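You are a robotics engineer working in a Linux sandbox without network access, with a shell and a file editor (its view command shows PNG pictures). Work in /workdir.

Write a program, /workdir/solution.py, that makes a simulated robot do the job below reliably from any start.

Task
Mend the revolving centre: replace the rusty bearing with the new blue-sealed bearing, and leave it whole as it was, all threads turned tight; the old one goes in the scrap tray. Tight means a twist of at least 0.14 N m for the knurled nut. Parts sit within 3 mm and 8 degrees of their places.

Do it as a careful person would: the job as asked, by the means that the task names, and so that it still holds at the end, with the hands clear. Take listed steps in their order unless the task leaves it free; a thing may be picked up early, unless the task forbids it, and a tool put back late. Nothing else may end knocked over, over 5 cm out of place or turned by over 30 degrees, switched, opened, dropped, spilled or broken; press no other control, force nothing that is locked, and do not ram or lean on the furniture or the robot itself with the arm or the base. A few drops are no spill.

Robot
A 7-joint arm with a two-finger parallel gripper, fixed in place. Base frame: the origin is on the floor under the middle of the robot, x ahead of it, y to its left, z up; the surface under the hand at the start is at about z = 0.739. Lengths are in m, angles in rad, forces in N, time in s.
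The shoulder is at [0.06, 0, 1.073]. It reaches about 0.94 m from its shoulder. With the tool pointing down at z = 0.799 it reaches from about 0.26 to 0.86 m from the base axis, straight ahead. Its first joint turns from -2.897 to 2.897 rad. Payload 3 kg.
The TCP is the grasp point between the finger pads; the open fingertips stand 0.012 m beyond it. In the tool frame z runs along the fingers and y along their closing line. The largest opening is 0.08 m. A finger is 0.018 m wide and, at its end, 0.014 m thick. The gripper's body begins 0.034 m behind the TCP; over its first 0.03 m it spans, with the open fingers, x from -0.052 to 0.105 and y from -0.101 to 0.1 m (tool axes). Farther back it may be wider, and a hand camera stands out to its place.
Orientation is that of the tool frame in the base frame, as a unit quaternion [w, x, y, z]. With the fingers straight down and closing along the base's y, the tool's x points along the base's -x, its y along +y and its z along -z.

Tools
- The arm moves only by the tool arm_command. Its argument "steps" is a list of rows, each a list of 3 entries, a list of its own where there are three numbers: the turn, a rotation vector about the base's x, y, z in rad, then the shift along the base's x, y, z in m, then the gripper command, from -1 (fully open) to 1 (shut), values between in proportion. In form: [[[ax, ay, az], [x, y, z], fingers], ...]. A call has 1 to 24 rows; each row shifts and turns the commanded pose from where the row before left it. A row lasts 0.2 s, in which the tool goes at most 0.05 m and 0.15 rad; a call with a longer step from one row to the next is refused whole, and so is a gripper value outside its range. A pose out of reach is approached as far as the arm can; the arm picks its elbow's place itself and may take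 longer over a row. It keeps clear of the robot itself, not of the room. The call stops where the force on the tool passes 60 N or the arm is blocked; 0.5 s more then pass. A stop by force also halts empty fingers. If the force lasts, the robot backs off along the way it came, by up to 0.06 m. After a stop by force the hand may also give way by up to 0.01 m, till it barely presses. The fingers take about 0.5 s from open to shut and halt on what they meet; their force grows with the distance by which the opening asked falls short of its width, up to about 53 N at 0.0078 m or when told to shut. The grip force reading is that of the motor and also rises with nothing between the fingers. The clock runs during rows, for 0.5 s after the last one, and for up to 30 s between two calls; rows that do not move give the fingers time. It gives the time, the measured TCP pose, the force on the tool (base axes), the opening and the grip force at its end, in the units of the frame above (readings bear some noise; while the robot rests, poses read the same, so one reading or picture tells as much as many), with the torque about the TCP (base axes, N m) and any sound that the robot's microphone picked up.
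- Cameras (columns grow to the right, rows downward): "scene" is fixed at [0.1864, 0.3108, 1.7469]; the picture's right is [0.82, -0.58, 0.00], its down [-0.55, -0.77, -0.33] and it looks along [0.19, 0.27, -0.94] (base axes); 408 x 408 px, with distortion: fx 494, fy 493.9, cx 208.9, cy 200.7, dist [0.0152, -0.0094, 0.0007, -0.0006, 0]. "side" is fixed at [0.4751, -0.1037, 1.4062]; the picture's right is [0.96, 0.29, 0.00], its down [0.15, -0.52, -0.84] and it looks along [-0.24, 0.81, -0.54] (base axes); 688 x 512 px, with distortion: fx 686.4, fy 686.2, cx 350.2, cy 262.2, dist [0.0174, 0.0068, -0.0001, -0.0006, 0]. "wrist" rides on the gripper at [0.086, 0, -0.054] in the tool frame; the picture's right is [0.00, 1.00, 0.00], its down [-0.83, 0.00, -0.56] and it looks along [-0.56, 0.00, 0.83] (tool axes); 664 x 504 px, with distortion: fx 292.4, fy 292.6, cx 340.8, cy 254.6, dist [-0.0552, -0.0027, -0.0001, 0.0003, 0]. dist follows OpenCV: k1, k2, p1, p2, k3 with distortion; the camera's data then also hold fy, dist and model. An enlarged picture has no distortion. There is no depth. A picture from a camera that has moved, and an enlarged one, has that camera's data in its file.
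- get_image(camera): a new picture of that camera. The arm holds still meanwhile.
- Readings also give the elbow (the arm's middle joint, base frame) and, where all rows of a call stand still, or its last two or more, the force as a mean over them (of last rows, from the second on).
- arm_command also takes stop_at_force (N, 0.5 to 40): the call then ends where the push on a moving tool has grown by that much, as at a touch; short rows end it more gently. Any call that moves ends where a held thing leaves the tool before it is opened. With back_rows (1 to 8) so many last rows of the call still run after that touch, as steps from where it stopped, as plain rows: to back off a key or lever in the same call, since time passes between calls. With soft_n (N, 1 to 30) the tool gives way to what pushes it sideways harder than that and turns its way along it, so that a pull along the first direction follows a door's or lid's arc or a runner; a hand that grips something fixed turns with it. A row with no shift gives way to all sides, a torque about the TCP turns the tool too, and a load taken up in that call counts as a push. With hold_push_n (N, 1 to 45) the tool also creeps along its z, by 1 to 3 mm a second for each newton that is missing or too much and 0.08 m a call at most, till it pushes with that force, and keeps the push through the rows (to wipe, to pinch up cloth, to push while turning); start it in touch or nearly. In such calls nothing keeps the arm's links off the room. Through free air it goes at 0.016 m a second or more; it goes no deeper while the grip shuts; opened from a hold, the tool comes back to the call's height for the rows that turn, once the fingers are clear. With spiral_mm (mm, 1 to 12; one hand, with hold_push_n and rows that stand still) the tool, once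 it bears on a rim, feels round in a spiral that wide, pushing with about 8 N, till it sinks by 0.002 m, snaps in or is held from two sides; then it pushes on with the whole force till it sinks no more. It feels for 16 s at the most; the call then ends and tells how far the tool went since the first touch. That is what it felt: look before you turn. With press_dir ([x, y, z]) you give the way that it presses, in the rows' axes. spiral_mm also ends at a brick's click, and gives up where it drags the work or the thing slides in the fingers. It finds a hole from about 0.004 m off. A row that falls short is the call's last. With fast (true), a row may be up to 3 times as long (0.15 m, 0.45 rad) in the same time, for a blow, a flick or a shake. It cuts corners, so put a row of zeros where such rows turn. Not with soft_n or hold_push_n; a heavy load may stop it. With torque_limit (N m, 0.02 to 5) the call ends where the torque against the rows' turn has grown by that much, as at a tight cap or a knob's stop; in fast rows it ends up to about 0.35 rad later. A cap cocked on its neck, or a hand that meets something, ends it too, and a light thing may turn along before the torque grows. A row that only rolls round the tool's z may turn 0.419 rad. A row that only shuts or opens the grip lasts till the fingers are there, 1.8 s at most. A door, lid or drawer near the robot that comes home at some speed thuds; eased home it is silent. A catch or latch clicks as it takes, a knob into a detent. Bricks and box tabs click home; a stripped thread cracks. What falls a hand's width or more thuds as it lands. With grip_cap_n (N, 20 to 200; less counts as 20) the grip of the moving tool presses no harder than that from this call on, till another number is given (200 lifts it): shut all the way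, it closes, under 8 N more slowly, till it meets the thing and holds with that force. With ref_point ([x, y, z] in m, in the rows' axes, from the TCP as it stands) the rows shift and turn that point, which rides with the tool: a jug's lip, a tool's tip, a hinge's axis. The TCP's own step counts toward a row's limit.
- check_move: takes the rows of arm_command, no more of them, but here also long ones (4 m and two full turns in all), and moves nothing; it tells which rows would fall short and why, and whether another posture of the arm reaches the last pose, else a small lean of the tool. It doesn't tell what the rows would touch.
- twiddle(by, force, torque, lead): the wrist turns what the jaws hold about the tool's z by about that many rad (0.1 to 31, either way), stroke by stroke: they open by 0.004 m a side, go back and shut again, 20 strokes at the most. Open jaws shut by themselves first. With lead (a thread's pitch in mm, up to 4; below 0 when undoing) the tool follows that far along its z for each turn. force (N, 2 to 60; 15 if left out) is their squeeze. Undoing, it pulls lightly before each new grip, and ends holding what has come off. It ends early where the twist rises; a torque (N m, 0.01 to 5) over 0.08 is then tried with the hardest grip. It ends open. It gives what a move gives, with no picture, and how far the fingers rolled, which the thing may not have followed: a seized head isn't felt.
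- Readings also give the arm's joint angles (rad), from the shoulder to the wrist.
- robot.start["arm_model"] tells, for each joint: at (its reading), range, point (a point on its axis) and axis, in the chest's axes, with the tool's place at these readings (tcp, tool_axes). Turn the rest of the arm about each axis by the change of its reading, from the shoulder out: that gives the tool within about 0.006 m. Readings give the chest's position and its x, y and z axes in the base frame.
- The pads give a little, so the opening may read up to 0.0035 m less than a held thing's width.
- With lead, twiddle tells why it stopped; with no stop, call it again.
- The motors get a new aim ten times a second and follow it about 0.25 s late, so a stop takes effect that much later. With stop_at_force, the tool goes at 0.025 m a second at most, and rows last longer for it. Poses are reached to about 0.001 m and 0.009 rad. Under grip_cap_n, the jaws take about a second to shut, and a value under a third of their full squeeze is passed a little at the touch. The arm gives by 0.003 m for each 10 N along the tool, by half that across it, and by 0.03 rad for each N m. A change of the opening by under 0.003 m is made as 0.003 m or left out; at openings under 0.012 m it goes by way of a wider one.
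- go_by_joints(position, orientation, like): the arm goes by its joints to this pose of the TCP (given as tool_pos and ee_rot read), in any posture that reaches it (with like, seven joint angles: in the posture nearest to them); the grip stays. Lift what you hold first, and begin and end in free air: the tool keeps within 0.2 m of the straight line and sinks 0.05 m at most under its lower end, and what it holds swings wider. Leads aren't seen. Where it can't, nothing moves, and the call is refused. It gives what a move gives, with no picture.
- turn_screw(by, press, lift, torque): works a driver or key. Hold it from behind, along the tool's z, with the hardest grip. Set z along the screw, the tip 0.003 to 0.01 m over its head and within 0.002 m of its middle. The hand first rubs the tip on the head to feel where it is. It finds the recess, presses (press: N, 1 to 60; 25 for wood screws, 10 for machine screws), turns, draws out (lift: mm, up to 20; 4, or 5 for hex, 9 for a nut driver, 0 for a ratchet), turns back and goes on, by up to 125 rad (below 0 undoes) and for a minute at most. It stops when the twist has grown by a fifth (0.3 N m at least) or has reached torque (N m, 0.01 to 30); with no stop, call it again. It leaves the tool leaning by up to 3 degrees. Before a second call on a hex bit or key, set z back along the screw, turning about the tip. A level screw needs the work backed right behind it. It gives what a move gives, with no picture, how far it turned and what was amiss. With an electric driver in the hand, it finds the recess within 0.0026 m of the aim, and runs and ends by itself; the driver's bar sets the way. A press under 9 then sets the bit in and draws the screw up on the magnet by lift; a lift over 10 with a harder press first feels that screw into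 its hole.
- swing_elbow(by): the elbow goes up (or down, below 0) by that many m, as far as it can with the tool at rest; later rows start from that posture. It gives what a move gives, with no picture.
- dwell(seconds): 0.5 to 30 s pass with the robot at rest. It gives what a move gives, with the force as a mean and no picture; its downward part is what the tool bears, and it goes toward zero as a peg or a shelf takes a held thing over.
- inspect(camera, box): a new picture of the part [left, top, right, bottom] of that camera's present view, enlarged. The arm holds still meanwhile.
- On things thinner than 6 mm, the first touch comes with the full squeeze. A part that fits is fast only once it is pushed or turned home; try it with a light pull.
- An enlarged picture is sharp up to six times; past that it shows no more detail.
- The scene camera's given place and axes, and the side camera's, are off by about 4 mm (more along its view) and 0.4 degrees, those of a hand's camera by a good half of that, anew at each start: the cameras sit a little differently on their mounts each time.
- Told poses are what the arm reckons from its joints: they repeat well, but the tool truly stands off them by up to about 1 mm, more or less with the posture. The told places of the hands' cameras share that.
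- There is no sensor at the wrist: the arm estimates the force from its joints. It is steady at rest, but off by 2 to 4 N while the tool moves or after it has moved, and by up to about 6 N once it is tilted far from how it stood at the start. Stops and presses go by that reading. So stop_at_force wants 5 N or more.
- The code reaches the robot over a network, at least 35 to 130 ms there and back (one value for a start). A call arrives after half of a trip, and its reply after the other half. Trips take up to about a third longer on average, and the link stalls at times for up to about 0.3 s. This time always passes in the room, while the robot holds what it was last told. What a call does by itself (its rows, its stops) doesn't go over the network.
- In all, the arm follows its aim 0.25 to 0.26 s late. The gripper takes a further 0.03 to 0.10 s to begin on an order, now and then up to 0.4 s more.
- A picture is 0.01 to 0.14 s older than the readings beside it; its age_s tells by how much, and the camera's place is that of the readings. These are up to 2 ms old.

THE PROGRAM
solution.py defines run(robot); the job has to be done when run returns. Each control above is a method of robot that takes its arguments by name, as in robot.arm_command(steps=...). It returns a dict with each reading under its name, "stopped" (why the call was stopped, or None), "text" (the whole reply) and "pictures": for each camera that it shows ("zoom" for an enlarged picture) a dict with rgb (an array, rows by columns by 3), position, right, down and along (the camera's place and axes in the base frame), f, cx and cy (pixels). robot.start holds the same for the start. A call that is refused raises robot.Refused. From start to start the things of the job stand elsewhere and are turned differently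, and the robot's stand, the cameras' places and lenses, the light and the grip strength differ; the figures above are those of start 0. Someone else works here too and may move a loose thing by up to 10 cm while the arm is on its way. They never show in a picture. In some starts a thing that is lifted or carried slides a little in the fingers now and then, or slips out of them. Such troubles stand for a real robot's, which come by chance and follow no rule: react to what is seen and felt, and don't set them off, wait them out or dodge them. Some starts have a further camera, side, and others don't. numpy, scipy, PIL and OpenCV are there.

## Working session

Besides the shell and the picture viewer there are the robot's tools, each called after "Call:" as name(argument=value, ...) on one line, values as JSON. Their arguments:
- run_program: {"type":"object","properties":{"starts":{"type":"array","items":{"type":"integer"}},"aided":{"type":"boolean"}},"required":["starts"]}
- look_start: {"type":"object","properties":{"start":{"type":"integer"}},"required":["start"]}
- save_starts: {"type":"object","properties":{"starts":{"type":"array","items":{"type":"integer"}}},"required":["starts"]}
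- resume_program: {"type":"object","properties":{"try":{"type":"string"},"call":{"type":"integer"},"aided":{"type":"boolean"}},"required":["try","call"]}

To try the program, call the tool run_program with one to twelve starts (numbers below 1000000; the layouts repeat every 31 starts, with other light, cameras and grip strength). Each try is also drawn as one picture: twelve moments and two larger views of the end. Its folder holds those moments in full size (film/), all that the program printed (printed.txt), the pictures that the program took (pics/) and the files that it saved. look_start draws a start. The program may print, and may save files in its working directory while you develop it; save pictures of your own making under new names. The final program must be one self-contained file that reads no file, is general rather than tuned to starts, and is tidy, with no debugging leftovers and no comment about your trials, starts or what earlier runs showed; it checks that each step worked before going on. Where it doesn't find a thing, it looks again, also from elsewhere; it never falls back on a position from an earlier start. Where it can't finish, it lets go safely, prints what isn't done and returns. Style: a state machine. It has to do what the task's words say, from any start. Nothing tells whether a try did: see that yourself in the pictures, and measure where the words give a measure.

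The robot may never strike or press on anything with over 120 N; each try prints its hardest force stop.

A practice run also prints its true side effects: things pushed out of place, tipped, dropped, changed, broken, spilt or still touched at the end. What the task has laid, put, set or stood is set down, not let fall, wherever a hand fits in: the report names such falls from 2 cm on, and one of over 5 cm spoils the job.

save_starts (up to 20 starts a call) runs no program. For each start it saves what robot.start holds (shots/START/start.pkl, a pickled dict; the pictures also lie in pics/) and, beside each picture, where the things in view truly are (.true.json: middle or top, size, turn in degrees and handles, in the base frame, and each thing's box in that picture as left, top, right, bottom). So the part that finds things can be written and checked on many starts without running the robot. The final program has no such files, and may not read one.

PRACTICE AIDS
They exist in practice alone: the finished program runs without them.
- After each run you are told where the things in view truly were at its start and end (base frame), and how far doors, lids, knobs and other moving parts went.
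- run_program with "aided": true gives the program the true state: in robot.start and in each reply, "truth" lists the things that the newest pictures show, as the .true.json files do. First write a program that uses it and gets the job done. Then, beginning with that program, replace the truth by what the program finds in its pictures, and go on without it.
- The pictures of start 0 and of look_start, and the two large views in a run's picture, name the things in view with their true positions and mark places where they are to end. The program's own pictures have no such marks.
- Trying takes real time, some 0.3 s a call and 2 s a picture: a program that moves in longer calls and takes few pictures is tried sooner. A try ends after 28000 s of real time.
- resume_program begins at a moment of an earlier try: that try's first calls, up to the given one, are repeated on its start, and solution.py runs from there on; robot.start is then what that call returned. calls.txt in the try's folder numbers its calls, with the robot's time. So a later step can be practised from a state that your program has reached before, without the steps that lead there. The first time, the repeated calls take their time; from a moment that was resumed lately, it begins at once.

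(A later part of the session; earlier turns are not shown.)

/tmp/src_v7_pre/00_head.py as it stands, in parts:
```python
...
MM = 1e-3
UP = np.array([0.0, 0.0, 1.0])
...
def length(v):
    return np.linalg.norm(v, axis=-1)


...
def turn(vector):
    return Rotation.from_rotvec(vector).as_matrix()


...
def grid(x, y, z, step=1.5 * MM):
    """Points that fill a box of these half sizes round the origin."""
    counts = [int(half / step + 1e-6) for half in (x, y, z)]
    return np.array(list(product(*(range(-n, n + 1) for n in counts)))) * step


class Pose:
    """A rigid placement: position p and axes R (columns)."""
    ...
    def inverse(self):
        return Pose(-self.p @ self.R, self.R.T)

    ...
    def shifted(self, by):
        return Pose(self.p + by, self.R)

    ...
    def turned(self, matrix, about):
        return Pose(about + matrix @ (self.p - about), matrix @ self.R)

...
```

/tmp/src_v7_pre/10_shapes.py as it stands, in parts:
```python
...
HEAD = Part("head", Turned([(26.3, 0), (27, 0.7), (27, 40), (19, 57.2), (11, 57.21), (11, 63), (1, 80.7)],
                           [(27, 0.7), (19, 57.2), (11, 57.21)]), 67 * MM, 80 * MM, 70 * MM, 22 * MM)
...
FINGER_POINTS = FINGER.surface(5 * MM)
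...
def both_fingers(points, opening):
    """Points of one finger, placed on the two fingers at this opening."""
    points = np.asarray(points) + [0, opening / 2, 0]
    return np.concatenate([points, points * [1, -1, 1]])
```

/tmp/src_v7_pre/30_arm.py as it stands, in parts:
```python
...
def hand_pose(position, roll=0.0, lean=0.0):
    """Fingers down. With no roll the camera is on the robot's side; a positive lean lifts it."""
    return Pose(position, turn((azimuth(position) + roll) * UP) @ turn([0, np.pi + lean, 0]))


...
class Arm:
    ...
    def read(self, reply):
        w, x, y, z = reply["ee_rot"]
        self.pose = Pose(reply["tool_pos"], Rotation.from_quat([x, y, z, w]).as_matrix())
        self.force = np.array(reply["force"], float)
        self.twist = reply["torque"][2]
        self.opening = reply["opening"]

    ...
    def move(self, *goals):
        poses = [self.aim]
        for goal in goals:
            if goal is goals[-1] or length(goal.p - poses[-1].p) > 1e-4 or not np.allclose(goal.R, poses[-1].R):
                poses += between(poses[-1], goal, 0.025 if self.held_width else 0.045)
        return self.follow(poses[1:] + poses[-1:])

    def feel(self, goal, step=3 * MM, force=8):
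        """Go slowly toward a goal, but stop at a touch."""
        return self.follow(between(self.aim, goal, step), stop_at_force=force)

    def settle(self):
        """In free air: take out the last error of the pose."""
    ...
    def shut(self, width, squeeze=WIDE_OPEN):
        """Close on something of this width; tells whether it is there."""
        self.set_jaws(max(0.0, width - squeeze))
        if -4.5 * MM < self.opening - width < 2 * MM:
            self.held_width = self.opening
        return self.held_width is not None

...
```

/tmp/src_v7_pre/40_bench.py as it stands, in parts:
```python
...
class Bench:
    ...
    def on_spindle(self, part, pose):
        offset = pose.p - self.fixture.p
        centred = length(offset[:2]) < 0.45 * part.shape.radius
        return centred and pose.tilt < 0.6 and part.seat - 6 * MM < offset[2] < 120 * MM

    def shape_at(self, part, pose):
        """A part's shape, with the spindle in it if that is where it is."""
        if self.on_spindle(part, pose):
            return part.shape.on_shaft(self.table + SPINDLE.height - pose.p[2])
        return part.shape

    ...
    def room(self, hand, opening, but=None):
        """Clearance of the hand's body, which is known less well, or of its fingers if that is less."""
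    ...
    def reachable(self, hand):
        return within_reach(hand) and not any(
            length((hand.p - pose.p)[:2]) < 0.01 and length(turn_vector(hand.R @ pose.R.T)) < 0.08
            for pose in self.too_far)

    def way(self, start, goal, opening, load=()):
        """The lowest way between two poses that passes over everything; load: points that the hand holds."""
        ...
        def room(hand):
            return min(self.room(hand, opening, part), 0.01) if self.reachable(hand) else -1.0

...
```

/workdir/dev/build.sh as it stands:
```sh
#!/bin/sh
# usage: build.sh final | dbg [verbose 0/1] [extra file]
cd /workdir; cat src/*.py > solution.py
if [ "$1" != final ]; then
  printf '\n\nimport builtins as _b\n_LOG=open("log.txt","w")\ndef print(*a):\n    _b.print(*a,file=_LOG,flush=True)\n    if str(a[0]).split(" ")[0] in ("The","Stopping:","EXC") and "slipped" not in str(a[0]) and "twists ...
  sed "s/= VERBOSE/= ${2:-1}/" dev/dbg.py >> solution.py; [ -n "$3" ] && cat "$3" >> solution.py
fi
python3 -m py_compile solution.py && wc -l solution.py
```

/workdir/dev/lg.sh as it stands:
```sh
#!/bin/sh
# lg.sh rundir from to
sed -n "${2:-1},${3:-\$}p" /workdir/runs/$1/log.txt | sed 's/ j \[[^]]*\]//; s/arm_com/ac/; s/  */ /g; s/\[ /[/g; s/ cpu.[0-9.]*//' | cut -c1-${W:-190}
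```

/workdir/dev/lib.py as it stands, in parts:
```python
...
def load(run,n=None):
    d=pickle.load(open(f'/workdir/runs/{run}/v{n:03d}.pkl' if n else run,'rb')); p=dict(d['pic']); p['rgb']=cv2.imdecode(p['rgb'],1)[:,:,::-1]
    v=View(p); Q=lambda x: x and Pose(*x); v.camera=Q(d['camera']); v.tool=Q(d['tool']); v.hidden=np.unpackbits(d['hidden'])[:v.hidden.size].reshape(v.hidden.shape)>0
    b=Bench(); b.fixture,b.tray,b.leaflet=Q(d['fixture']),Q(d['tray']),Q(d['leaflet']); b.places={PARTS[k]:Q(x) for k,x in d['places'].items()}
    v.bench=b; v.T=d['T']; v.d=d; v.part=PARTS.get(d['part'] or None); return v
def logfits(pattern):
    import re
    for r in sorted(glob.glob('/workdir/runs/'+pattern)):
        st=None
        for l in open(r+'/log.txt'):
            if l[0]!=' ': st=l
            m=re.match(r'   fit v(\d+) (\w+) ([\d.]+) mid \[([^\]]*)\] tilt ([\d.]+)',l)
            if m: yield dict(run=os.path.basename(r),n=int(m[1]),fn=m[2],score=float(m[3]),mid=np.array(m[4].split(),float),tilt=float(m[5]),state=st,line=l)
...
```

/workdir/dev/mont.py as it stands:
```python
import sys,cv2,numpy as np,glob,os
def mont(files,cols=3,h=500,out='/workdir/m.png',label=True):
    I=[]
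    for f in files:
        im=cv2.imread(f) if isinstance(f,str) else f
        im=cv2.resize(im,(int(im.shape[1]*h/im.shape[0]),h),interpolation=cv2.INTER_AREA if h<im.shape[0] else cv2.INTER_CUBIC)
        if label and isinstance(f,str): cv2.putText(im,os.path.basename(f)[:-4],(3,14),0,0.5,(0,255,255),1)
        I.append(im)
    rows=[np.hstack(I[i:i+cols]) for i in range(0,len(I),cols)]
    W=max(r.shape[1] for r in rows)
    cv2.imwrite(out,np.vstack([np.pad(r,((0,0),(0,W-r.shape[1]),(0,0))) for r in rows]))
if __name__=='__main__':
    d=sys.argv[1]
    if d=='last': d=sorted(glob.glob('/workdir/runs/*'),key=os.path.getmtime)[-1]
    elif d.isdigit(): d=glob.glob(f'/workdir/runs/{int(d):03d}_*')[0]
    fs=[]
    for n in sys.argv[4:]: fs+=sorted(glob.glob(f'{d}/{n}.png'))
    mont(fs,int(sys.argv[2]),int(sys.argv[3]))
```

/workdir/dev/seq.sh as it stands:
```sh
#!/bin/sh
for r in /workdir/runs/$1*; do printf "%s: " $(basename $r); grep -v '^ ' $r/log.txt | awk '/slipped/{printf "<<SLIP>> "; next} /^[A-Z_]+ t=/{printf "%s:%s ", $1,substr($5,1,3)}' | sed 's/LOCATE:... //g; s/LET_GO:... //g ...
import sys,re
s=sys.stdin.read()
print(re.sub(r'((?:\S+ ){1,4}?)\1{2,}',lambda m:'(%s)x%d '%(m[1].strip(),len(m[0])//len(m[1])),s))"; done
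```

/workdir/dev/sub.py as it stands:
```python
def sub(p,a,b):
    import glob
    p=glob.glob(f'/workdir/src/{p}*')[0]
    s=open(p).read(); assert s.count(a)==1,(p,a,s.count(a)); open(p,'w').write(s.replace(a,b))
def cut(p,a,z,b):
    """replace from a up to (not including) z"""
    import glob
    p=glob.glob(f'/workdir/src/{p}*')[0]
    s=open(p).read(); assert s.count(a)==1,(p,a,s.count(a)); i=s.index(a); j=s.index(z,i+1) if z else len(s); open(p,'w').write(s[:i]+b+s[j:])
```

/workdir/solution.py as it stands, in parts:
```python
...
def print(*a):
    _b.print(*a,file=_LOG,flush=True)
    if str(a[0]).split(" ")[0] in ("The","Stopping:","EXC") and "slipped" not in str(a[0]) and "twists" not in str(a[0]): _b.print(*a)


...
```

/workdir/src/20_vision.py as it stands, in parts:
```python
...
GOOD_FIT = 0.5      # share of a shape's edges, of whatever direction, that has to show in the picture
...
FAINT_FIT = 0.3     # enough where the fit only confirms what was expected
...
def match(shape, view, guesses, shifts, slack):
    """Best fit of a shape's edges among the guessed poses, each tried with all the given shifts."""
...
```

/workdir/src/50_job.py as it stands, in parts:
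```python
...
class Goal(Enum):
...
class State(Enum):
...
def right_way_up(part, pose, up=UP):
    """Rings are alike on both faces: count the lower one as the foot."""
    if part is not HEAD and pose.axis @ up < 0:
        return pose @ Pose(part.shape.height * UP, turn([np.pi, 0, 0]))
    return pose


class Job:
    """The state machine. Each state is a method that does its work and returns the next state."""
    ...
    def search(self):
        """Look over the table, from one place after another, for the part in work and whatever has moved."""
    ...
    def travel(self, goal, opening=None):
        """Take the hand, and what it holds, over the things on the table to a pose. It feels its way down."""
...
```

```bash
cd /workdir && cat > dev/askew.py <<'E'


# ---- development: parts that sit askew in the fingers without the program knowing it
import random as _rnd
_A = dict(done=set(), rng=None)
_grip = Job.grip
def _grip2(s):
    part, arm, bench = s.part, s.arm, s.bench
    if _A['rng'] is None: _A['rng'] = _rnd.Random(str(s.robot.start['tool_pos']))
    r = _A['rng']; pose = bench.places[part]
    if s.goal is Goal.FITTED and part not in _A['done'] and not bench.on_spindle(part, pose) and pose.tilt < 0.1:
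        _A['done'].add(part)
        for _ in range(40):
            lean = r.choice((-1, 1)) * (r.uniform(0.15, 0.5) if part is HEAD else r.uniform(0.35, 0.85))
            mid = pose(60 * MM * UP) if part is HEAD else pose(part.shape.middle)
            hand = hand_pose(mid, r.uniform(-1.2, 2.5), lean) @ Pose([0, 0, -(r.uniform(8, 9.5) if part is HEAD else r.uniform(11, 13)) * MM])
            tips = hand(both_fingers(FINGER_POINTS, 0.03))[:, 2].min() - bench.table
            hand = hand.shifted(max(0, 1 * MM - tips) * UP)
            if bench.reachable(hand) and bench.room(hand, part.width + 0.016, part) > 2 * MM: break
        else:
            return _grip(s)
        s.travel(hand.shifted(0.022 * UP), part.width + 0.016); arm.settle(); arm.feel(hand, 5 * MM)
        s.touched.add(part); s.unloaded = arm.force
        if not arm.shut(part.width): print('ASKEW missed'); return State.LET_GO
        del bench.places[part]
        s.hold = Pose(part.grip * UP, turn([0, np.pi, 0]))
        arm.move(arm.aim.shifted(0.04 * UP))
        nxt = r.choice((State.OFFER_UP, State.SET_DOWN))
        print('ASKEW t=0 c=0 cpu=0 %d' % np.degrees(lean))
        return nxt
    return _grip(s)
Job.grip = _grip2
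E
dev/build.sh dbg 1 dev/askew.py
```

```text
1595 solution.py
```

Call:
run_program(starts=[0,1,2,3,4,5,6,7], aided=true)

```text
start 0: the program ran to its end; ended at 646 s after 447 calls; force stops 0; side effects: none; picture: runs/048_start0/film.png
truly, at the start (base frame, m): blue-sealed bearing middle [0.473, 0.544, 0.745], turned 137.0 degrees; centre head middle [0.395, 0.627, 0.846], turned -53.0 degrees; scrap top [0.328, 0.523, 0.745], turned -44.0 degrees
truly, at the end (base frame, m): thrust washer middle [0.395, 0.628, 0.803], turned -53.0 degrees; blue-sealed bearing middle [0.395, 0.628, 0.812], turned 123.0 degrees; centre head middle [0.395, 0.628, 0.846], turned -45.0 degrees; rusty bearing middle [0.328, 0.525, 0.751], turned -64.0 degrees; scrap top [0.328, 0.523, 0.745], turned -44.0 degrees; scrap tray middle [0.328, 0.523, 0.756], turned -44.0 degrees
The revolving centre is mended.

start 1: the program ran to its end; ended at 695 s after 482 calls; force stops 0; side effects: none; picture: runs/048_start1/film.png
truly, at the start (base frame, m): blue-sealed bearing middle [0.606, 0.3, 0.75], turned 157.0 degrees; centre head middle [0.507, 0.579, 0.851], turned -56.0 degrees; scrap top [0.588, 0.463, 0.75], turned 20.0 degrees
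truly, at the end (base frame, m): blue-sealed bearing middle [0.508, 0.579, 0.817], turned -179.0 degrees; centre head middle [0.508, 0.579, 0.851], turned -72.0 degrees; rusty bearing middle [0.591, 0.465, 0.756], turned -39.0 degrees; scrap top [0.588, 0.463, 0.75], turned 20.0 degrees; scrap tray middle [0.588, 0.463, 0.761], turned 20.0 degrees; centre leaflet middle [0.739, 0.627, 0.876], turned -52.0 degrees
The revolving centre is mended.

start 2: the program ran to its end; ended at 702 s after 494 calls; force stops 0; side effects: none; picture: runs/048_start2/film.png
truly, at the start (base frame, m): blue-sealed bearing middle [0.499, 0.701, 0.745], turned -61.0 degrees; centre head middle [0.486, 0.581, 0.847], turned -56.0 degrees; scrap top [0.688, 0.356, 0.745], turned -56.0 degrees
truly, at the end (base frame, m): blue-sealed bearing middle [0.486, 0.581, 0.812], turned -64.0 degrees; centre head middle [0.486, 0.581, 0.847], turned -101.0 degrees; rusty bearing middle [0.69, 0.356, 0.751], turned -80.0 degrees; scrap top [0.688, 0.356, 0.745], turned -56.0 degrees; scrap tray middle [0.688, 0.356, 0.757], turned -56.0 degrees
The revolving centre is mended.

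start 3: the program ran to its end; ended at 686 s after 484 calls; force stops 0; side effects: none; picture: runs/048_start3/film.png
truly, at the start (base frame, m): blue-sealed bearing middle [0.393, -0.476, 0.74], turned -43.0 degrees; centre head middle [0.625, -0.358, 0.842], turned -140.0 degrees; scrap top [0.458, -0.332, 0.74], turned -103.0 degrees
truly, at the end (base frame, m): thrust washer middle [0.625, -0.358, 0.799], turned -143.0 degrees; blue-sealed bearing middle [0.625, -0.358, 0.807], turned -29.0 degrees; centre head middle [0.625, -0.359, 0.842], turned -143.0 degrees; rusty bearing middle [0.459, -0.332, 0.746], turned -147.0 degrees; scrap top [0.458, -0.332, 0.74], turned -103.0 degrees; scrap tray middle [0.458, -0.332, 0.752], turned -103.0 degrees
The revolving centre is mended.

start 4: the program ran to its end; ended at 756 s after 526 calls; force stops 0; side effects: none; picture: runs/048_start4/film.png
truly, at the start (base frame, m): blue-sealed bearing middle [0.475, 0.527, 0.756], turned -157.0 degrees; centre head middle [0.422, 0.692, 0.857], turned -54.0 degrees; scrap top [0.631, 0.474, 0.756], turned -54.0 degrees
truly, at the end (base frame, m): blue-sealed bearing middle [0.422, 0.692, 0.823], turned -103.0 degrees; centre head middle [0.422, 0.692, 0.858], turned -54.0 degrees; rusty bearing middle [0.638, 0.478, 0.762], turned -75.0 degrees; scrap top [0.634, 0.475, 0.756], turned -54.0 degrees; scrap tray middle [0.634, 0.475, 0.767], turned -54.0 degrees
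The revolving centre is mended.

start 5: the program ran to its end; ended at 744 s after 496 calls; force stops 0; side effects: none; picture: runs/048_start5/film.png
truly, at the start (base frame, m): blue-sealed bearing middle [0.36, 0.683, 0.743], turned -170.0 degrees; centre head middle [0.234, 0.767, 0.845], turned -40.0 degrees; scrap top [0.489, 0.605, 0.743], turned -40.0 degrees
truly, at the end (base frame, m): blue-sealed bearing middle [0.234, 0.767, 0.81], turned 71.0 degrees; centre head middle [0.234, 0.767, 0.845], turned -74.0 degrees; rusty bearing middle [0.491, 0.606, 0.749], turned -62.0 degrees; scrap top [0.489, 0.605, 0.743], turned -40.0 degrees; scrap tray middle [0.489, 0.605, 0.755], turned -40.0 degrees
The revolving centre is mended.

start 6: the program ran to its end; ended at 746 s after 486 calls; force stops 0; side effects: none; picture: runs/048_start6/film.png
truly, at the start (base frame, m): blue-sealed bearing middle [0.507, 0.679, 0.745], turned 47.0 degrees; centre head middle [0.367, 0.689, 0.846], turned -49.0 degrees; scrap top [0.309, 0.554, 0.745], turned -118.0 degrees
truly, at the end (base frame, m): thrust washer middle [0.366, 0.689, 0.803], turned -49.0 degrees; blue-sealed bearing middle [0.367, 0.689, 0.812], turned 58.0 degrees; centre head middle [0.366, 0.689, 0.846], turned -169.0 degrees; rusty bearing middle [0.308, 0.553, 0.751], turned -86.0 degrees; scrap top [0.309, 0.554, 0.745], turned -118.0 degrees; scrap tray middle [0.309, 0.554, 0.756], turned -118.0 degrees
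The revolving centre is mended.

start 7: the program ran to its end; ended at 724 s after 511 calls; force stops 1, the hardest at 60 N; side effects: none; picture: runs/048_start7/film.png
truly, at the start (base frame, m): blue-sealed bearing middle [0.647, 0.337, 0.752], turned 20.0 degrees; centre head middle [0.598, 0.447, 0.853], turned -76.0 degrees; scrap top [0.482, 0.325, 0.752], turned -16.0 degrees; scrap tray middle [0.482, 0.325, 0.763], turned -16.0 degrees
truly, at the end (base frame, m): thrust washer middle [0.598, 0.447, 0.81], turned -104.0 degrees; blue-sealed bearing middle [0.598, 0.447, 0.819], turned 29.0 degrees; centre head middle [0.598, 0.447, 0.853], turned -153.0 degrees; rusty bearing middle [0.482, 0.324, 0.758], turned -79.0 degrees; scrap top [0.482, 0.325, 0.752], turned -16.0 degrees; scrap tray middle [0.482, 0.325, 0.763], turned -16.0 degrees
The revolving centre is mended.
```

```bash
cd /workdir && dev/seq.sh 048
```

```text
048_start0: -hea -knu -red -spa -rus ASKEW:34 down +blu ASKEW:30 offer down +spa ASKEW:41 offer !! S +red ASKEW:25 offer down +knu TIGHTEN:knu ASKEW:-10 down +hea OK
048_start1: -hea -knu -red -spa -rus ASKEW:41 down +blu ASKEW:33 offer down +spa ASKEW:31 down +red ASKEW:24 offer down +knu TIGHTEN:knu !! +hea OK
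048_start2: -hea -knu -red -spa -rus G:blu down +blu ASKEW:-25 offer down +spa ASKEW:36 down +red ASKEW:37 down +knu TIGHTEN:knu ASKEW:-10 offer down +hea OK
048_start3: -hea -knu -red -spa -rus ASKEW:44 offer down +blu ASKEW:38 offer down +spa ASKEW:45 down +red ASKEW:39 offer down +knu TIGHTEN:knu ASKEW:-14 down +hea OK
048_start4: -hea -knu -red -spa -rus S G:blu offer !! S +blu ASKEW:32 offer down +spa ASKEW:37 offer down +red ASKEW:-24 offer down +knu TIGHTEN:knu ASKEW:19 down G:hea offer !! +hea OK
048_start5: -hea -knu -red -spa -rus ASKEW:26 offer down +blu ASKEW:28 offer down +spa ASKEW:29 offer down +red ASKEW:33 down +knu TIGHTEN:knu ASKEW:-14 offer down +hea OK
048_start6: -hea -knu -red -spa -rus ASKEW:23 down +blu ASKEW:23 down +spa ASKEW:21 offer down +red ASKEW:25 offer down +knu TIGHTEN:knu ASKEW:20 offer down +hea OK
048_start7: -hea -knu !! S G:knu down -red -spa -rus ASKEW:24 down +blu ASKEW:31 down +spa ASKEW:28 down +red ASKEW:24 offer down +knu TIGHTEN:knu S ASKEW:16 offer down +hea OK
```

```bash
cd /workdir && n=$(grep -n -i "60 N\|passed\|too great\|limit" runs/048_start7/log.txt | head -1 | cut -d: -f1); echo $n; W=260 dev/lg.sh 048_start7 $((n-25)) $((n+25))
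```

```text
576
LOCATE t=644 c=451 knurled nut FITTED true [0.1 0.3 110.9] tilt 180 @641
 . 452 ac 3 t645.1 [0. 0.1 142.4] lag [-0. -0.1 -0.2] F [1.1 -0.4 0.9] Tz 0.00 o79.6 g0 
 fit v67 match_on_spindle 0.69 mid [-0.1 -0.2 111.4] tilt 0.7 tool [0.2 -0.2 36.7] true [0.1 0.3 110.9] tilt 180 @641
 fit v67 match_on_spindle 0.67 mid [0.1 -0. 111.3] tilt 0.0 tool [-0. -0.2 36.9] true [0.1 0.3 110.9] tilt 180 @641
LOCATE t=645 c=453 head FITTED true [-163.9 -1.7 39.9] tilt 0 @641
 . 454 ac 6 t647.3 [-140.3 60. 115.3] lag [-0.2 -0.3 -0.5] F [0.6 -0.3 0.1] Tz 0.14 o79.6 g0 
 fit v68 fits_near_by 0.00 mid [-129.6 52.3 40.4] tilt 1.2 tool [0.4 -12.9 115. ] true [-163.9 -1.7 39.9] tilt 0 @647
SEARCH t=647 c=455 head FITTED true [-163.9 -1.7 39.9] tilt 0 @647
 . 456 ac 9 t650.1 [-81.7 -139.5 312.3] lag [-0.1 0.2 -0.4] F [0. -0.4 -0.8] Tz 0.08 o79.6 g0 
 . 457 go_by_j 0 t651.2 [-81.7 -139.3 312.2] lag [-0.1 -0. -0.3] F [0. -0.3 -0.6] Tz 0.08 o79.6 g0 
 col v69 find_tray 0.90 (array([481.2, 324.2, 746.1]), 164) ([0.482, 0.325, 0.763], -16.0)
 col v69 find_tray 0.90 (array([481.6, 323.5, 746.1]), 164) ([0.482, 0.325, 0.763], -16.0)
 col v69 find_leaflet 0.64 (array([842.3, 558.1, 746.1]), -85) ([0.841, 0.562, 0.878], -83.0)
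 fit v70 fits_lying 0.84 mid [-116.9 -123.1 12.1] tilt 0.3 tool [19.5 33.7 306.3] true [-163.9 -1.7 39.9] tilt 0 @651
 fit v71 fits_along_spindle 0.24 mid [6.6 12.9 85. ] tilt 31.2 tool [-179.1 82.7 261.5] true [-163.9 -1.7 39.9] tilt 0 @651
 fit v72 fits_lying 0.86 mid [-164.9 -1.9 39.9] tilt 0.2 tool [-8.3 161.1 312.5] true [-163.9 -1.7 39.9] tilt 0 @651
LOCATE t=651 c=461 head FITTED true [-163.9 -1.7 39.9] tilt 0 @651
 . 462 ac 8 t658.1 [-165.6 -1.8 115.2] lag [0.6 -0.1 0.1] F [0.1 -0.2 1.8] Tz 0.18 o79.6 g0 
 fit v73 fits_near_by 0.72 mid [-164.5 -1.6 39.9] tilt 0.1 tool [-0.6 -0.7 115.9] true [-163.9 -1.7 39.9] tilt 0 @658
 . 464 ac 14 t661.9 [-166.3 0.9 89.7] lag [0.2 -0.6 -0. ] F [1.9 0.8 0.1] Tz 0.11 o38.0 g0 
 . 465 ac 1 t662.6 [-165.6 0.2 89.9] lag [-0.3 -0.2 -0.3] F [1.2 1.3 -0.2] Tz 0.14 o38.0 g0 
 . 466 ac 1 t663.4 [-166.8 0.5 90. ] lag [0.4 -0. -0.5] F [1.9 0.9 0.4] Tz 0.08 o38.0 g0 
 . 467 ac 1 t664.2 [-165.5 0. 89.9] lag [-0.1 0.2 -0.5] F [1. 1.4 -0.3] Tz 0.06 o38.0 g0 
 . 468 ac 1 t664.9 [-166.9 0.4 90. ] lag [0.4 0.2 -0.5] F [1.8 1.2 0.4] Tz 0.04 o38.0 g0 
 . 469 ac 5 t666.5 [-166.4 0.8 68.4] lag [0.3 -0.5 -0.7] F [1.1 1.9 2. ] Tz 0.00 o38.4 g2 
 . 470 ac 1 t667.4 [-167.3 2.4 70.9] lag [1.2 -2.1 -3.2] F [2.8 2.1 0.7] Tz 0.02 o21.2 g65 stops so far: 1, the hardest at 60 N | stopped in row 1: the force on the tool passed its limit at 60 N (the readings are from after the stop); the commanded pose is now
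 . 471 ac 3 t668.5 [-167.3 2.4 110.6] lag [0. 0. 0.3] F [2.4 1.7 -6.4] Tz -0.01 o21.2 g65 stops so far: 1, the hardest at 60 N
ASKEW t=0 c=0 16
OFFER_UP t=668 c=471 head FITTED true [-163.9 -1.7 79.9] tilt 0 @668
 . 472 ac 20 t673.8 [-1.3 -0.2 192.4] lag [1.3 0.2 1.6] F [-2.7 -2. -9.5] Tz 0.09 o21.2 g65 stops so far: 1, the hardest at 60 N
 fit v74 measure_hold 0.87 mid [0.5 1.2 158.1] tilt 10.1 tool [-9.6 -0.1 73.8] true [1.1 1.3 157.9] tilt 10 @674
SET_DOWN t=674 c=473 head FITTED true [1.1 1.3 157.9] tilt 10 @674
 . 474 ac 14 t677.7 [-138.8 62.3 99.2] lag [1.1 0.8 0.8] F [-0.2 -0.6 -6.4] Tz 0.18 o21.2 g65 stops so far: 1, the hardest at 60 N
 . 475 ac 3 t678.9 [-139.1 62.7 85.4] lag [1.4 0.4 1. ] F [1.8 0.3 -8.5] Tz 0.18 o21.2 g65 stops so far: 1, the hardest at 60 N
 fit v75 measure_hold 0.63 mid [-141.4 59.7 51.1] tilt 0.2 tool [-9.6 -0.1 74. ] true [-140.9 59.3 50.9] tilt 0 @679
 . 477 ac 5 t680.8 [-138.3 62.6 73.9] lag [0.6 0.5 -0.7] F [1. 0.7 -3.4] Tz 0.27 o21.2 g65 stops so far: 1, the hardest at 60 N
LET_GO t=681 c=477 head FITTED true [-140.9 59.3 39.9] tilt 0 @681
 . 478 ac 2 t681.7 [-138.8 62.2 74. ] lag [0.5 0.4 -0.1] F [1.9 0.3 -2.6] Tz 0.22 o21.2 g65 stops so far: 1, the hardest at 60 N
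 . 479 ac 1 t683.8 [-139. 62.3 74.1] lag [0.7 0.3 -0.2] F [1.8 -1.1 0.3] Tz 0.16 o32.2 g0 stops so far: 1, the hardest at 60 N
 . 480 ac 2 t684.7 [-139.6 62.2 117.3] lag [1.3 0.4 0.6] F [0.5 0.4 -0.9] Tz 0.22 o32.2 g0 stops so far: 1, the hardest at 60 N
LOCATE t=685 c=480 head FITTED true [-140.9 59.3 39.9] tilt 0 @685
 . 481 ac 4 t686.2 [-142.3 58.7 114.7] lag [1.3 0.5 0.4] F [1.8 0.3 -0.1] Tz 0.12 o79.8 g0 stops so far: 1, the hardest at 60 N
 fit v76 fits_near_by 0.71 mid [-141.5 59.2 39.9] tilt 0.0 tool [-1.3 -0.1 115.3] true [-140.9 59.3 39.9] tilt 0 @686
GRIP t=686 c=482 head FITTED true [-140.9 59.3 39.9] tilt 0 @686
 . 483 ac 3 t687.8 [-143.1 58.2 90.5] lag [1.6 1. 1.1] F [0.8 -0.8 0.5] Tz 0.05 o37.8 g0 stops so far: 1, the hardest at 60 N
 . 484 ac 1 t688.6 [-141.3 59.2 91.5] lag [0.9 0.7 0.9] F [0.8 -0.5 1.2] Tz 0.08 o37.8 g0 stops so far: 1, the hardest at 60 N
 . 485 ac 5 t690.1 [-141.3 59.4 69.5] lag [-0.2 -0.2 0.1] F [1.2 0. 1.5] Tz 0.14 o37.8 g0 stops so far: 1, the hardest at 60 N
 . 486 ac 1 t691.1 [-141.2 59.3 69.5] lag [-0.3 -0.1 0.1] F [0.3 -1. 3. ] Tz 0.13 o21.2 g65 stops so far: 1, the hardest at 60 N
 fit v77 measure_hold 0.55 mid [-141.4 59.3 39.7] tilt 0.7 tool [0.3 -0.2 70. ] true [-140.9 59.3 39.9] tilt 0 @691
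OFFER_UP t=691 c=487 head FITTED true [-140.9 59.3 39.9] tilt 0 @691
 . 488 ac 14 t695.7 [-0.2 0.8 194.2] lag [0.4 -0.7 -0.1] F [-0.5 -0.5 -7.6] Tz 0.16 o21.2 g65 stops so far: 1, the hardest at 60 N
```

```bash
cd /workdir && cat > /tmp/t2.py <<'E'
exec(open('/workdir/dev/lib.py').read())
import re
L=[f for f in logfits(sys.argv[1]) if f['fn']=='measure_hold']
n=0
for i,f in enumerate(L):
    last = i+1==len(L) or (L[i+1]['run'],L[i+1]['n'])!=(f['run'],f['n'])
    wide = i>0 and (L[i-1]['run'],L[i-1]['n'])==(f['run'],f['n'])
    m=re.search(r'true \[([^\]]*)\] tilt (\d+)',f['line'])
    if not last or not m: continue
    n+=1
    tr=np.array(m[1].split(),float); tt=min(int(m[2]),180-int(m[2]))
    err=length(f['mid']-tr)
    if wide or f['score']<0.55 or err>2 or abs(tt-f['tilt'])>3: print(f['run'],f['n'],f['state'].split()[0],f['state'].split()[4],'wide' if wide else '',f['score'],'err %.1f'%err,f['tilt'],tt)
print(n)
E
python3 /tmp/t2.py '048*'
```

```text
048_start0 11 GRIP knurled  0.78 err 2.0 0.0 0
048_start0 52 OFFER_UP red-sealed  0.9 err 2.2 0.0 0
048_start0 55 OFFER_UP knurled  0.77 err 2.1 25.3 26
048_start1 36 OFFER_UP spacer wide 0.9 err 1.4 33.8 34
048_start2 43 OFFER_UP spacer wide 0.89 err 0.4 60.1 60
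048_start3 36 OFFER_UP spacer wide 0.9 err 0.8 36.8 36
048_start3 50 OFFER_UP knurled  0.68 err 3.1 33.3 37
048_start3 51 SET_DOWN knurled  0.7 err 2.7 3.9 4
048_start4 51 OFFER_UP blue-sealed  0.91 err 2.1 0.7 0
048_start4 54 OFFER_UP spacer  0.51 err 6.7 24.8 32
048_start4 61 OFFER_UP red-sealed  0.6 err 1.5 25.1 32
048_start4 68 OFFER_UP knurled  0.51 err 16.0 26.1 45
048_start4 69 SET_DOWN knurled  0.61 err 8.7 10.2 19
048_start4 72 OFFER_UP knurled  0.82 err 2.5 0.4 1
048_start5 52 SET_DOWN knurled  0.71 err 3.0 2.1 2
235
```

```bash
cd /workdir && ls -d runs/*/ | sed 's/runs\///; s/_.*//' | sort | uniq -c | tr '\n' ' '; ls runs/*/v001.pkl | sed 's/runs\///; s/_.*//' | sort | uniq -c | tr '\n' ' '; nproc; cat > /tmp/t3.py <<'E'
import os
os.environ['OMP_NUM_THREADS']='1'; os.environ['OPENBLAS_NUM_THREADS']='1'
exec(open('/workdir/dev/lib.py').read())
import re
from multiprocessing import Pool
cv2.setNumThreads(1)
L=[]
for pat in sys.argv[1:]:
    try: L+=[f for f in logfits(pat) if f['fn']=='measure_hold' and f['tilt']<3 and os.path.exists(f"/workdir/runs/{f['run']}/v{f['n']:03d}.pkl")]
    except FileNotFoundError: pass
L=[f for f in L if f['score']<0.72]
print(len(L))
def one(f):
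    v=load(f['run'],f['n']); part=v.part
    if v.tool.tilt>0.06: return None
    hold=Pose(part.grip*UP,turn([0,np.pi,0])); sh=v.bench.shape_at(part,v.tool@hold)
    r=[]
    for turns,shifts in ((4,grid(.009,0,.009,MM)),(22,grid(.015,0,.015))):
        g=[v.tool@hold.turned(turn([0,by,0]),8*MM*UP) for by in np.arange(-turns,turns+1)*0.07]
        r.append(match(sh,v,g,shifts@v.tool.R.T,[0.01,3e-4,0.01,0.003,0.1,0]))
    return f['run'],f['n'],part.name,r[0].score,r[1].score,length(r[0].pose.p-r[1].pose.p)*1e3
with Pool(4) as p: R=[r for r in p.map(one,L) if r]
print(len(R))
for r in R:
    if r[5]>1 or r[4]<0.52: print(r[:3],np.array(r[3:]))
E
python3 /tmp/t3.py '03[6-9]*' '04[3-58]*'
```

```text
      1 003       1 004       1 005       1 006       1 007       1 008       1 009      12 029      12 030      12 031      12 032      12 033      12 034      12 035       6 036       4 037      12 038      12 039      12 040      12 041      12 042       3 043       1 044      10 045      12 046      12 047       8 048      12 029      12 030      12 031      12 032      12 033      12 034       6 036       4 037      12 038      12 039       3 043      10 045       8 048 2
40
40
('036_start1024', 8, 'head') [0.46 0.46 0.  ]
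('038_start1029', 8, 'head') [0.5  0.49 0.01]
```

```bash
cd /workdir && sed -i "s/^L=\[f for f in L if f\['score'\]<0.72\]/L=[f for i,f in enumerate(L) if f['score']<0.8 or i%2==0]/; s/Pool(4)/Pool(2)/; s/r\[5\]>1 /r[5]>0.5 /" /tmp/t3.py && time python3 /tmp/t3.py '03[1-4]*' '03[6-9]*' '04[3-58]*'
```

```text
841
823
('031_start24', 23, 'knurled nut') [0.72 0.73 1.32]
('032_start54', 38, 'rusty bearing') [0.47 0.46 0.01]
('032_start54', 42, 'rusty bearing') [0.41 0.4  0.38]
('034_start1017', 54, 'rusty bearing') [0.37 0.23 8.16]
('036_start1024', 8, 'head') [0.46 0.46 0.  ]
('038_start1029', 8, 'head') [0.5  0.49 0.01]
real	4m45.087s
user	8m56.302s
sys	0m23.284s
```

```bash
cd /workdir && grep -B6 "fit v23 " runs/031_start24/log.txt | grep -v "^     \." | cut -c1-200; grep "fit v38 \|fit v42 " runs/032_start54/log.txt | cut -c1-200;  grep "fit v54 " runs/034_start1017/log.txt | cut -c1-200; python3 - <<'E'
import sys; sys.path.insert(0,'/workdir/dev')
from mont import mont
mont(['runs/031_start24/f023.jpg','runs/032_start54/f038.jpg','runs/032_start54/f042.jpg','runs/034_start1017/f054.jpg'],4,380)
E
```

```text
GRIP t=169 c=118 cpu=16 knurled nut PARKED true [-82.7  51.5   5.8] tilt 0 @169
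   fit v23 measure_hold 0.75 mid [-84.4  48.7   7. ] tilt 0.0 tool [ 0.8  0.1 16.6] true [-82.7  48.5   5.8] tilt 0 @179 cpu 0.3
   fit v38 measure_hold 0.49 mid [-0.7  1.9 93.2] tilt 2.5 tool [-2.   0.6 16.4] true [ 0.4  0.3 95.4] tilt 6 @239 cpu 0.5
   fit v42 measure_hold 0.43 mid [161.2 -33.7  52.6] tilt 0.7 tool [-1.4  0.  14.8] true [161.4 -33.7  53.4] tilt 4 @260 cpu 0.5
   fit v54 measure_hold 0.38 mid [173.5 -90.5   5.3] tilt 1.1 tool [-0.8  0.1 14.7]  cpu 0.4
```

View /workdir/m.png

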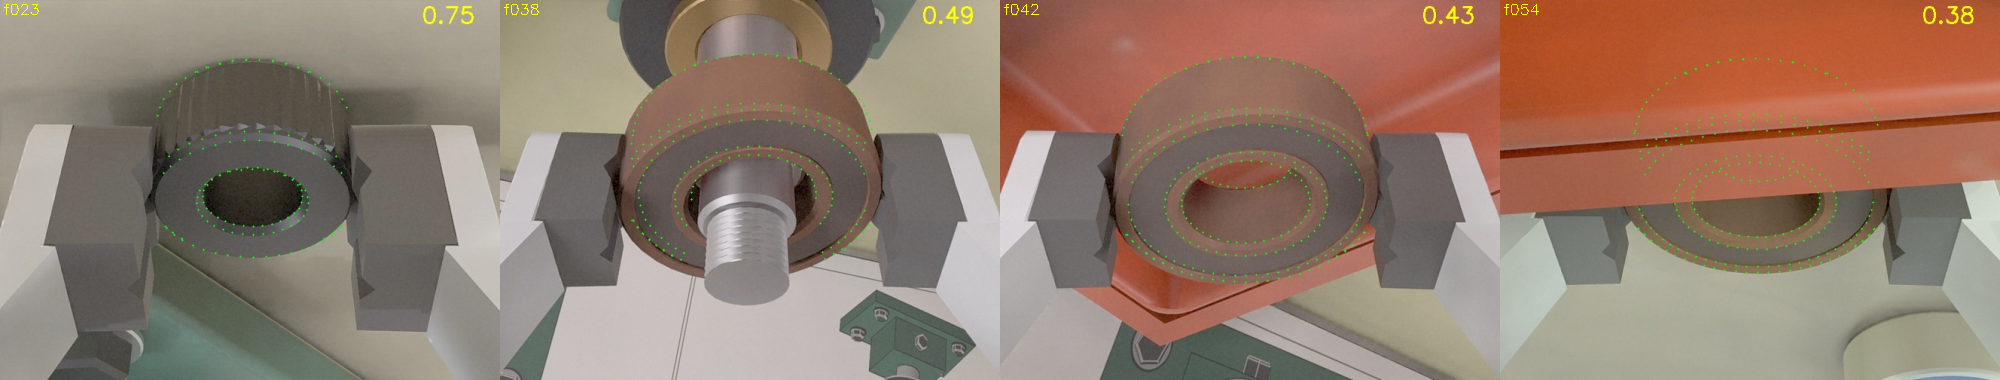

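```bash
cd /workdir && python3 - <<'E'
import sys; sys.path.insert(0,'dev')
from sub import sub
sub('50','''        """Measure how the part sits between the fingers: about as before, or else slid and turned in any way."""
''','''        """Measure how the part sits between the fingers, where it may have slid and turned."""
''')
sub('50','''        for turns, shifts in ((range(-4, 5), grid(0.009, 0, 0.009, MM)), (range(-22, 23), grid(0.015, 0, 0.015))):
            guesses = [view.tool @ square.turned(turn([0, 0.07 * k, 0]), 8 * MM * UP) for k in turns]
            fit = match(shape, view, guesses, shifts @ view.tool.R.T, [0.01, 3e-4, 0.01, 0.003, 0.1, 0])
            if fit.score > (FAINT_FIT if length(fit.pose.p - held.p) < 1.5 * MM else GOOD_FIT):
                self.hold = view.tool.inverse() @ right_way_up(self.part, fit.pose, -view.tool.axis)
                return True
        return False
''','''        guesses = [view.tool @ square.turned(turn([0, by, 0]), 8 * MM * UP) for by in np.arange(-22, 23) * 0.07]
        fit = match(shape, view, guesses, grid(0.015, 0, 0.015) @ view.tool.R.T, [0.01, 3e-4, 0.01, 0.003, 0.1, 0])
        seen = fit.score > (FAINT_FIT if length(fit.pose.p - held.p) < 1.5 * MM else GOOD_FIT)
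        if seen:
            self.hold = view.tool.inverse() @ right_way_up(self.part, fit.pose, -view.tool.axis)
        return seen
''')
E
sed -i 's/pose(60 \* MM \* UP) if part is HEAD/pose(62 * MM * UP) if part is HEAD/' dev/askew.py
dev/build.sh dbg 1 dev/askew.py
```

```text
1594 solution.py
```

Call:
run_program(starts=[8,9,10,11,12,13,4,1079], aided=true)

```text
start 8: the program ran to its end; ended at 649 s after 454 calls; force stops 0; side effects: none; picture: runs/049_start8/film.png
truly, at the start (base frame, m): blue-sealed bearing middle [0.424, 0.691, 0.739], turned -31.0 degrees; centre head middle [0.335, 0.677, 0.841], turned -32.0 degrees; scrap top [0.609, 0.55, 0.739], turned -32.0 degrees
truly, at the end (base frame, m): blue-sealed bearing middle [0.335, 0.678, 0.806], turned -11.0 degrees; centre head middle [0.334, 0.678, 0.841], turned -33.0 degrees; rusty bearing middle [0.611, 0.556, 0.745], turned -55.0 degrees; scrap top [0.609, 0.551, 0.739], turned -32.0 degrees; scrap tray middle [0.609, 0.551, 0.751], turned -32.0 degrees
The revolving centre is mended.

start 9: the program ran to its end; ended at 684 s after 489 calls; force stops 0; side effects: none; picture: runs/049_start9/film.png
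truly, at the start (base frame, m): blue-sealed bearing middle [0.483, 0.502, 0.751], turned -134.0 degrees; centre head middle [0.452, 0.606, 0.852], turned -54.0 degrees; scrap top [0.553, 0.366, 0.751], turned 155.0 degrees
truly, at the end (base frame, m): blue-sealed bearing middle [0.452, 0.606, 0.818], turned -146.0 degrees; centre head middle [0.452, 0.606, 0.852], turned 9.0 degrees; rusty bearing middle [0.555, 0.365, 0.757], turned -75.0 degrees; scrap top [0.553, 0.366, 0.751], turned 155.0 degrees; scrap tray middle [0.553, 0.366, 0.762], turned 155.0 degrees; centre leaflet middle [0.671, 0.649, 0.878], turned -57.0 degrees
The revolving centre is mended.

start 10: the program ran to its end; ended at 702 s after 484 calls; force stops 0; side effects: none; picture: runs/049_start10/film.png
truly, at the start (base frame, m): blue-sealed bearing middle [0.418, 0.422, 0.737], turned -34.0 degrees; centre head middle [0.454, 0.663, 0.839], turned -60.0 degrees; scrap top [0.562, 0.508, 0.737], turned 102.0 degrees
truly, at the end (base frame, m): blue-sealed bearing middle [0.454, 0.663, 0.804], turned -21.0 degrees; centre head middle [0.454, 0.663, 0.839], turned -49.0 degrees; rusty bearing middle [0.565, 0.508, 0.743], turned -74.0 degrees; scrap top [0.562, 0.508, 0.737], turned 102.0 degrees; scrap tray middle [0.562, 0.508, 0.749], turned 102.0 degrees
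The revolving centre is mended.

start 11: the program ran to its end; ended at 779 s after 504 calls; force stops 0; side effects: none; picture: runs/049_start11/film.png
truly, at the start (base frame, m): blue-sealed bearing middle [0.499, 0.538, 0.749], turned 89.0 degrees; centre head middle [0.417, 0.608, 0.85], turned -53.0 degrees; scrap top [0.631, 0.394, 0.749], turned -53.0 degrees
truly, at the end (base frame, m): blue-sealed bearing middle [0.418, 0.609, 0.816], turned 52.0 degrees; centre head middle [0.417, 0.609, 0.85], turned -145.0 degrees; rusty bearing middle [0.632, 0.396, 0.755], turned -44.0 degrees; scrap top [0.631, 0.394, 0.749], turned -53.0 degrees; scrap tray middle [0.631, 0.394, 0.76], turned -53.0 degrees
The revolving centre is mended.

start 12: the program ran to its end; ended at 751 s after 486 calls; force stops 0; side effects: none; picture: runs/049_start12/film.png
truly, at the start (base frame, m): blue-sealed bearing middle [0.255, 0.653, 0.743], turned -156.0 degrees; centre head middle [0.251, 0.762, 0.844], turned -35.0 degrees; scrap top [0.52, 0.622, 0.743], turned -35.0 degrees
truly, at the end (base frame, m): blue-sealed bearing middle [0.251, 0.762, 0.81], turned -164.0 degrees; centre head middle [0.251, 0.762, 0.844], turned -38.0 degrees; rusty bearing middle [0.522, 0.625, 0.749], turned -58.0 degrees; scrap top [0.52, 0.623, 0.743], turned -35.0 degrees; scrap tray middle [0.52, 0.623, 0.754], turned -35.0 degrees
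The revolving centre is mended.

start 13: the program ran to its end; ended at 676 s after 472 calls; force stops 0; side effects: none; picture: runs/049_start13/film.png
truly, at the start (base frame, m): blue-sealed bearing middle [0.215, 0.596, 0.742], turned 13.0 degrees; centre head middle [0.054, 0.706, 0.843], turned -8.0 degrees; scrap top [0.357, 0.706, 0.742], turned -8.0 degrees
truly, at the end (base frame, m): blue-sealed bearing middle [0.054, 0.707, 0.809], turned 27.0 degrees; centre head middle [0.054, 0.707, 0.843], turned -7.0 degrees; rusty bearing middle [0.358, 0.712, 0.748], turned -31.0 degrees; scrap top [0.357, 0.706, 0.742], turned -8.0 degrees; scrap tray middle [0.357, 0.706, 0.753], turned -8.0 degrees
The revolving centre is mended.

start 4: the program ran to its end; ended at 710 s after 493 calls; force stops 0; side effects: none; picture: runs/049_start4/film.png
truly, at the start (base frame, m): blue-sealed bearing middle [0.475, 0.527, 0.756], turned -157.0 degrees; centre head middle [0.422, 0.692, 0.857], turned -54.0 degrees; scrap top [0.631, 0.474, 0.756], turned -54.0 degrees
truly, at the end (base frame, m): blue-sealed bearing middle [0.422, 0.692, 0.823], turned 128.0 degrees; centre head middle [0.422, 0.692, 0.857], turned -46.0 degrees; rusty bearing middle [0.636, 0.478, 0.762], turned -76.0 degrees; scrap top [0.631, 0.474, 0.756], turned -54.0 degrees; scrap tray middle [0.631, 0.474, 0.767], turned -54.0 degrees
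The revolving centre is mended.

start 1079: the program ran to its end; ended at 716 s after 476 calls; force stops 1, the hardest at 61 N; side effects: none; picture: runs/049_start1079/film.png
truly, at the start (base frame, m): blue-sealed bearing middle [0.384, 0.597, 0.738], turned -61.0 degrees; centre head middle [0.294, 0.662, 0.84], turned -38.0 degrees; scrap top [0.556, 0.51, 0.738], turned -38.0 degrees
truly, at the end (base frame, m): blue-sealed bearing middle [0.294, 0.662, 0.805], turned -140.0 degrees; centre head middle [0.295, 0.662, 0.84], turned -31.0 degrees; rusty bearing middle [0.56, 0.513, 0.744], turned -62.0 degrees; scrap top [0.556, 0.51, 0.738], turned -38.0 degrees; scrap tray middle [0.556, 0.51, 0.75], turned -38.0 degrees; centre leaflet middle [0.433, 0.858, 0.865], turned -36.0 degrees
The revolving centre is mended.
```

```bash
cd /workdir && dev/seq.sh 049; python3 /tmp/t2.py '049*'
```

```text
049_start10: -hea -knu -red -spa -rus ASKEW:34 down +blu ASKEW:38 down +spa ASKEW:25 offer down +red ASKEW:-21 down +knu TIGHTEN:knu S +hea OK
049_start1079: -hea -knu -red -spa -rus ASKEW:-22 offer down +blu ASKEW:-27 offer down +spa ASKEW:24 offer down +red ASKEW:35 down +knu TIGHTEN:knu S +hea OK
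049_start11: -hea -knu -red !! -spa G:rus pull !! -rus +blu ASKEW:-23 offer down +spa ASKEW:22 down +red ASKEW:36 down +knu TIGHTEN:knu ASKEW:-9 offer down !! S G:hea down +hea OK
049_start12: -hea -knu -red -spa -rus ASKEW:-20 offer down +blu ASKEW:43 down +spa ASKEW:29 offer down +red ASKEW:27 offer down +knu TIGHTEN:knu ASKEW:15 down +hea OK
049_start13: -hea -knu -red -spa -rus ASKEW:20 down +blu ASKEW:34 down +spa ASKEW:43 down +red ASKEW:22 down +knu TIGHTEN:knu +hea OK
049_start4: -hea -knu -red -spa -rus ASKEW:29 offer down +blu ASKEW:-24 offer down +spa ASKEW:28 offer down +red ASKEW:32 down +knu TIGHTEN:knu ASKEW:-24 down +hea OK
049_start8: -hea !! S G:hea down -knu -red -spa -rus +blu ASKEW:-22 down +spa ASKEW:40 down +red ASKEW:33 down +knu TIGHTEN:knu ASKEW:21 down +hea OK
049_start9: -hea -knu !! S -red -spa -rus +blu ASKEW:26 offer down +spa ASKEW:28 down +red ASKEW:-20 offer !! S +knu TIGHTEN:knu ASKEW:20 offer down +hea OK
049_start1079 50 SET_DOWN knurled  0.73 err 2.7 34.8 35
049_start1079 53 GRIP knurled  0.81 err 2.1 0.3 0
049_start11 87 GRIP head  0.89 err 1.7 80.0 90
049_start11 88 SET_DOWN head  0.95 err 2.5 2.9 10
049_start4 11 GRIP knurled  0.83 err 2.0 0.0 0
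049_start4 33 OFFER_UP blue-sealed  0.87 err 2.2 0.8 1
049_start4 36 OFFER_UP spacer  0.5 err 1.7 46.7 47
049_start4 37 SET_DOWN spacer  0.54 err 1.4 19.1 20
049_start8 54 SET_DOWN knurled  0.73 err 2.1 33.5 34
049_start9 59 GRIP knurled  0.83 err 2.9 1.4 0
225
```

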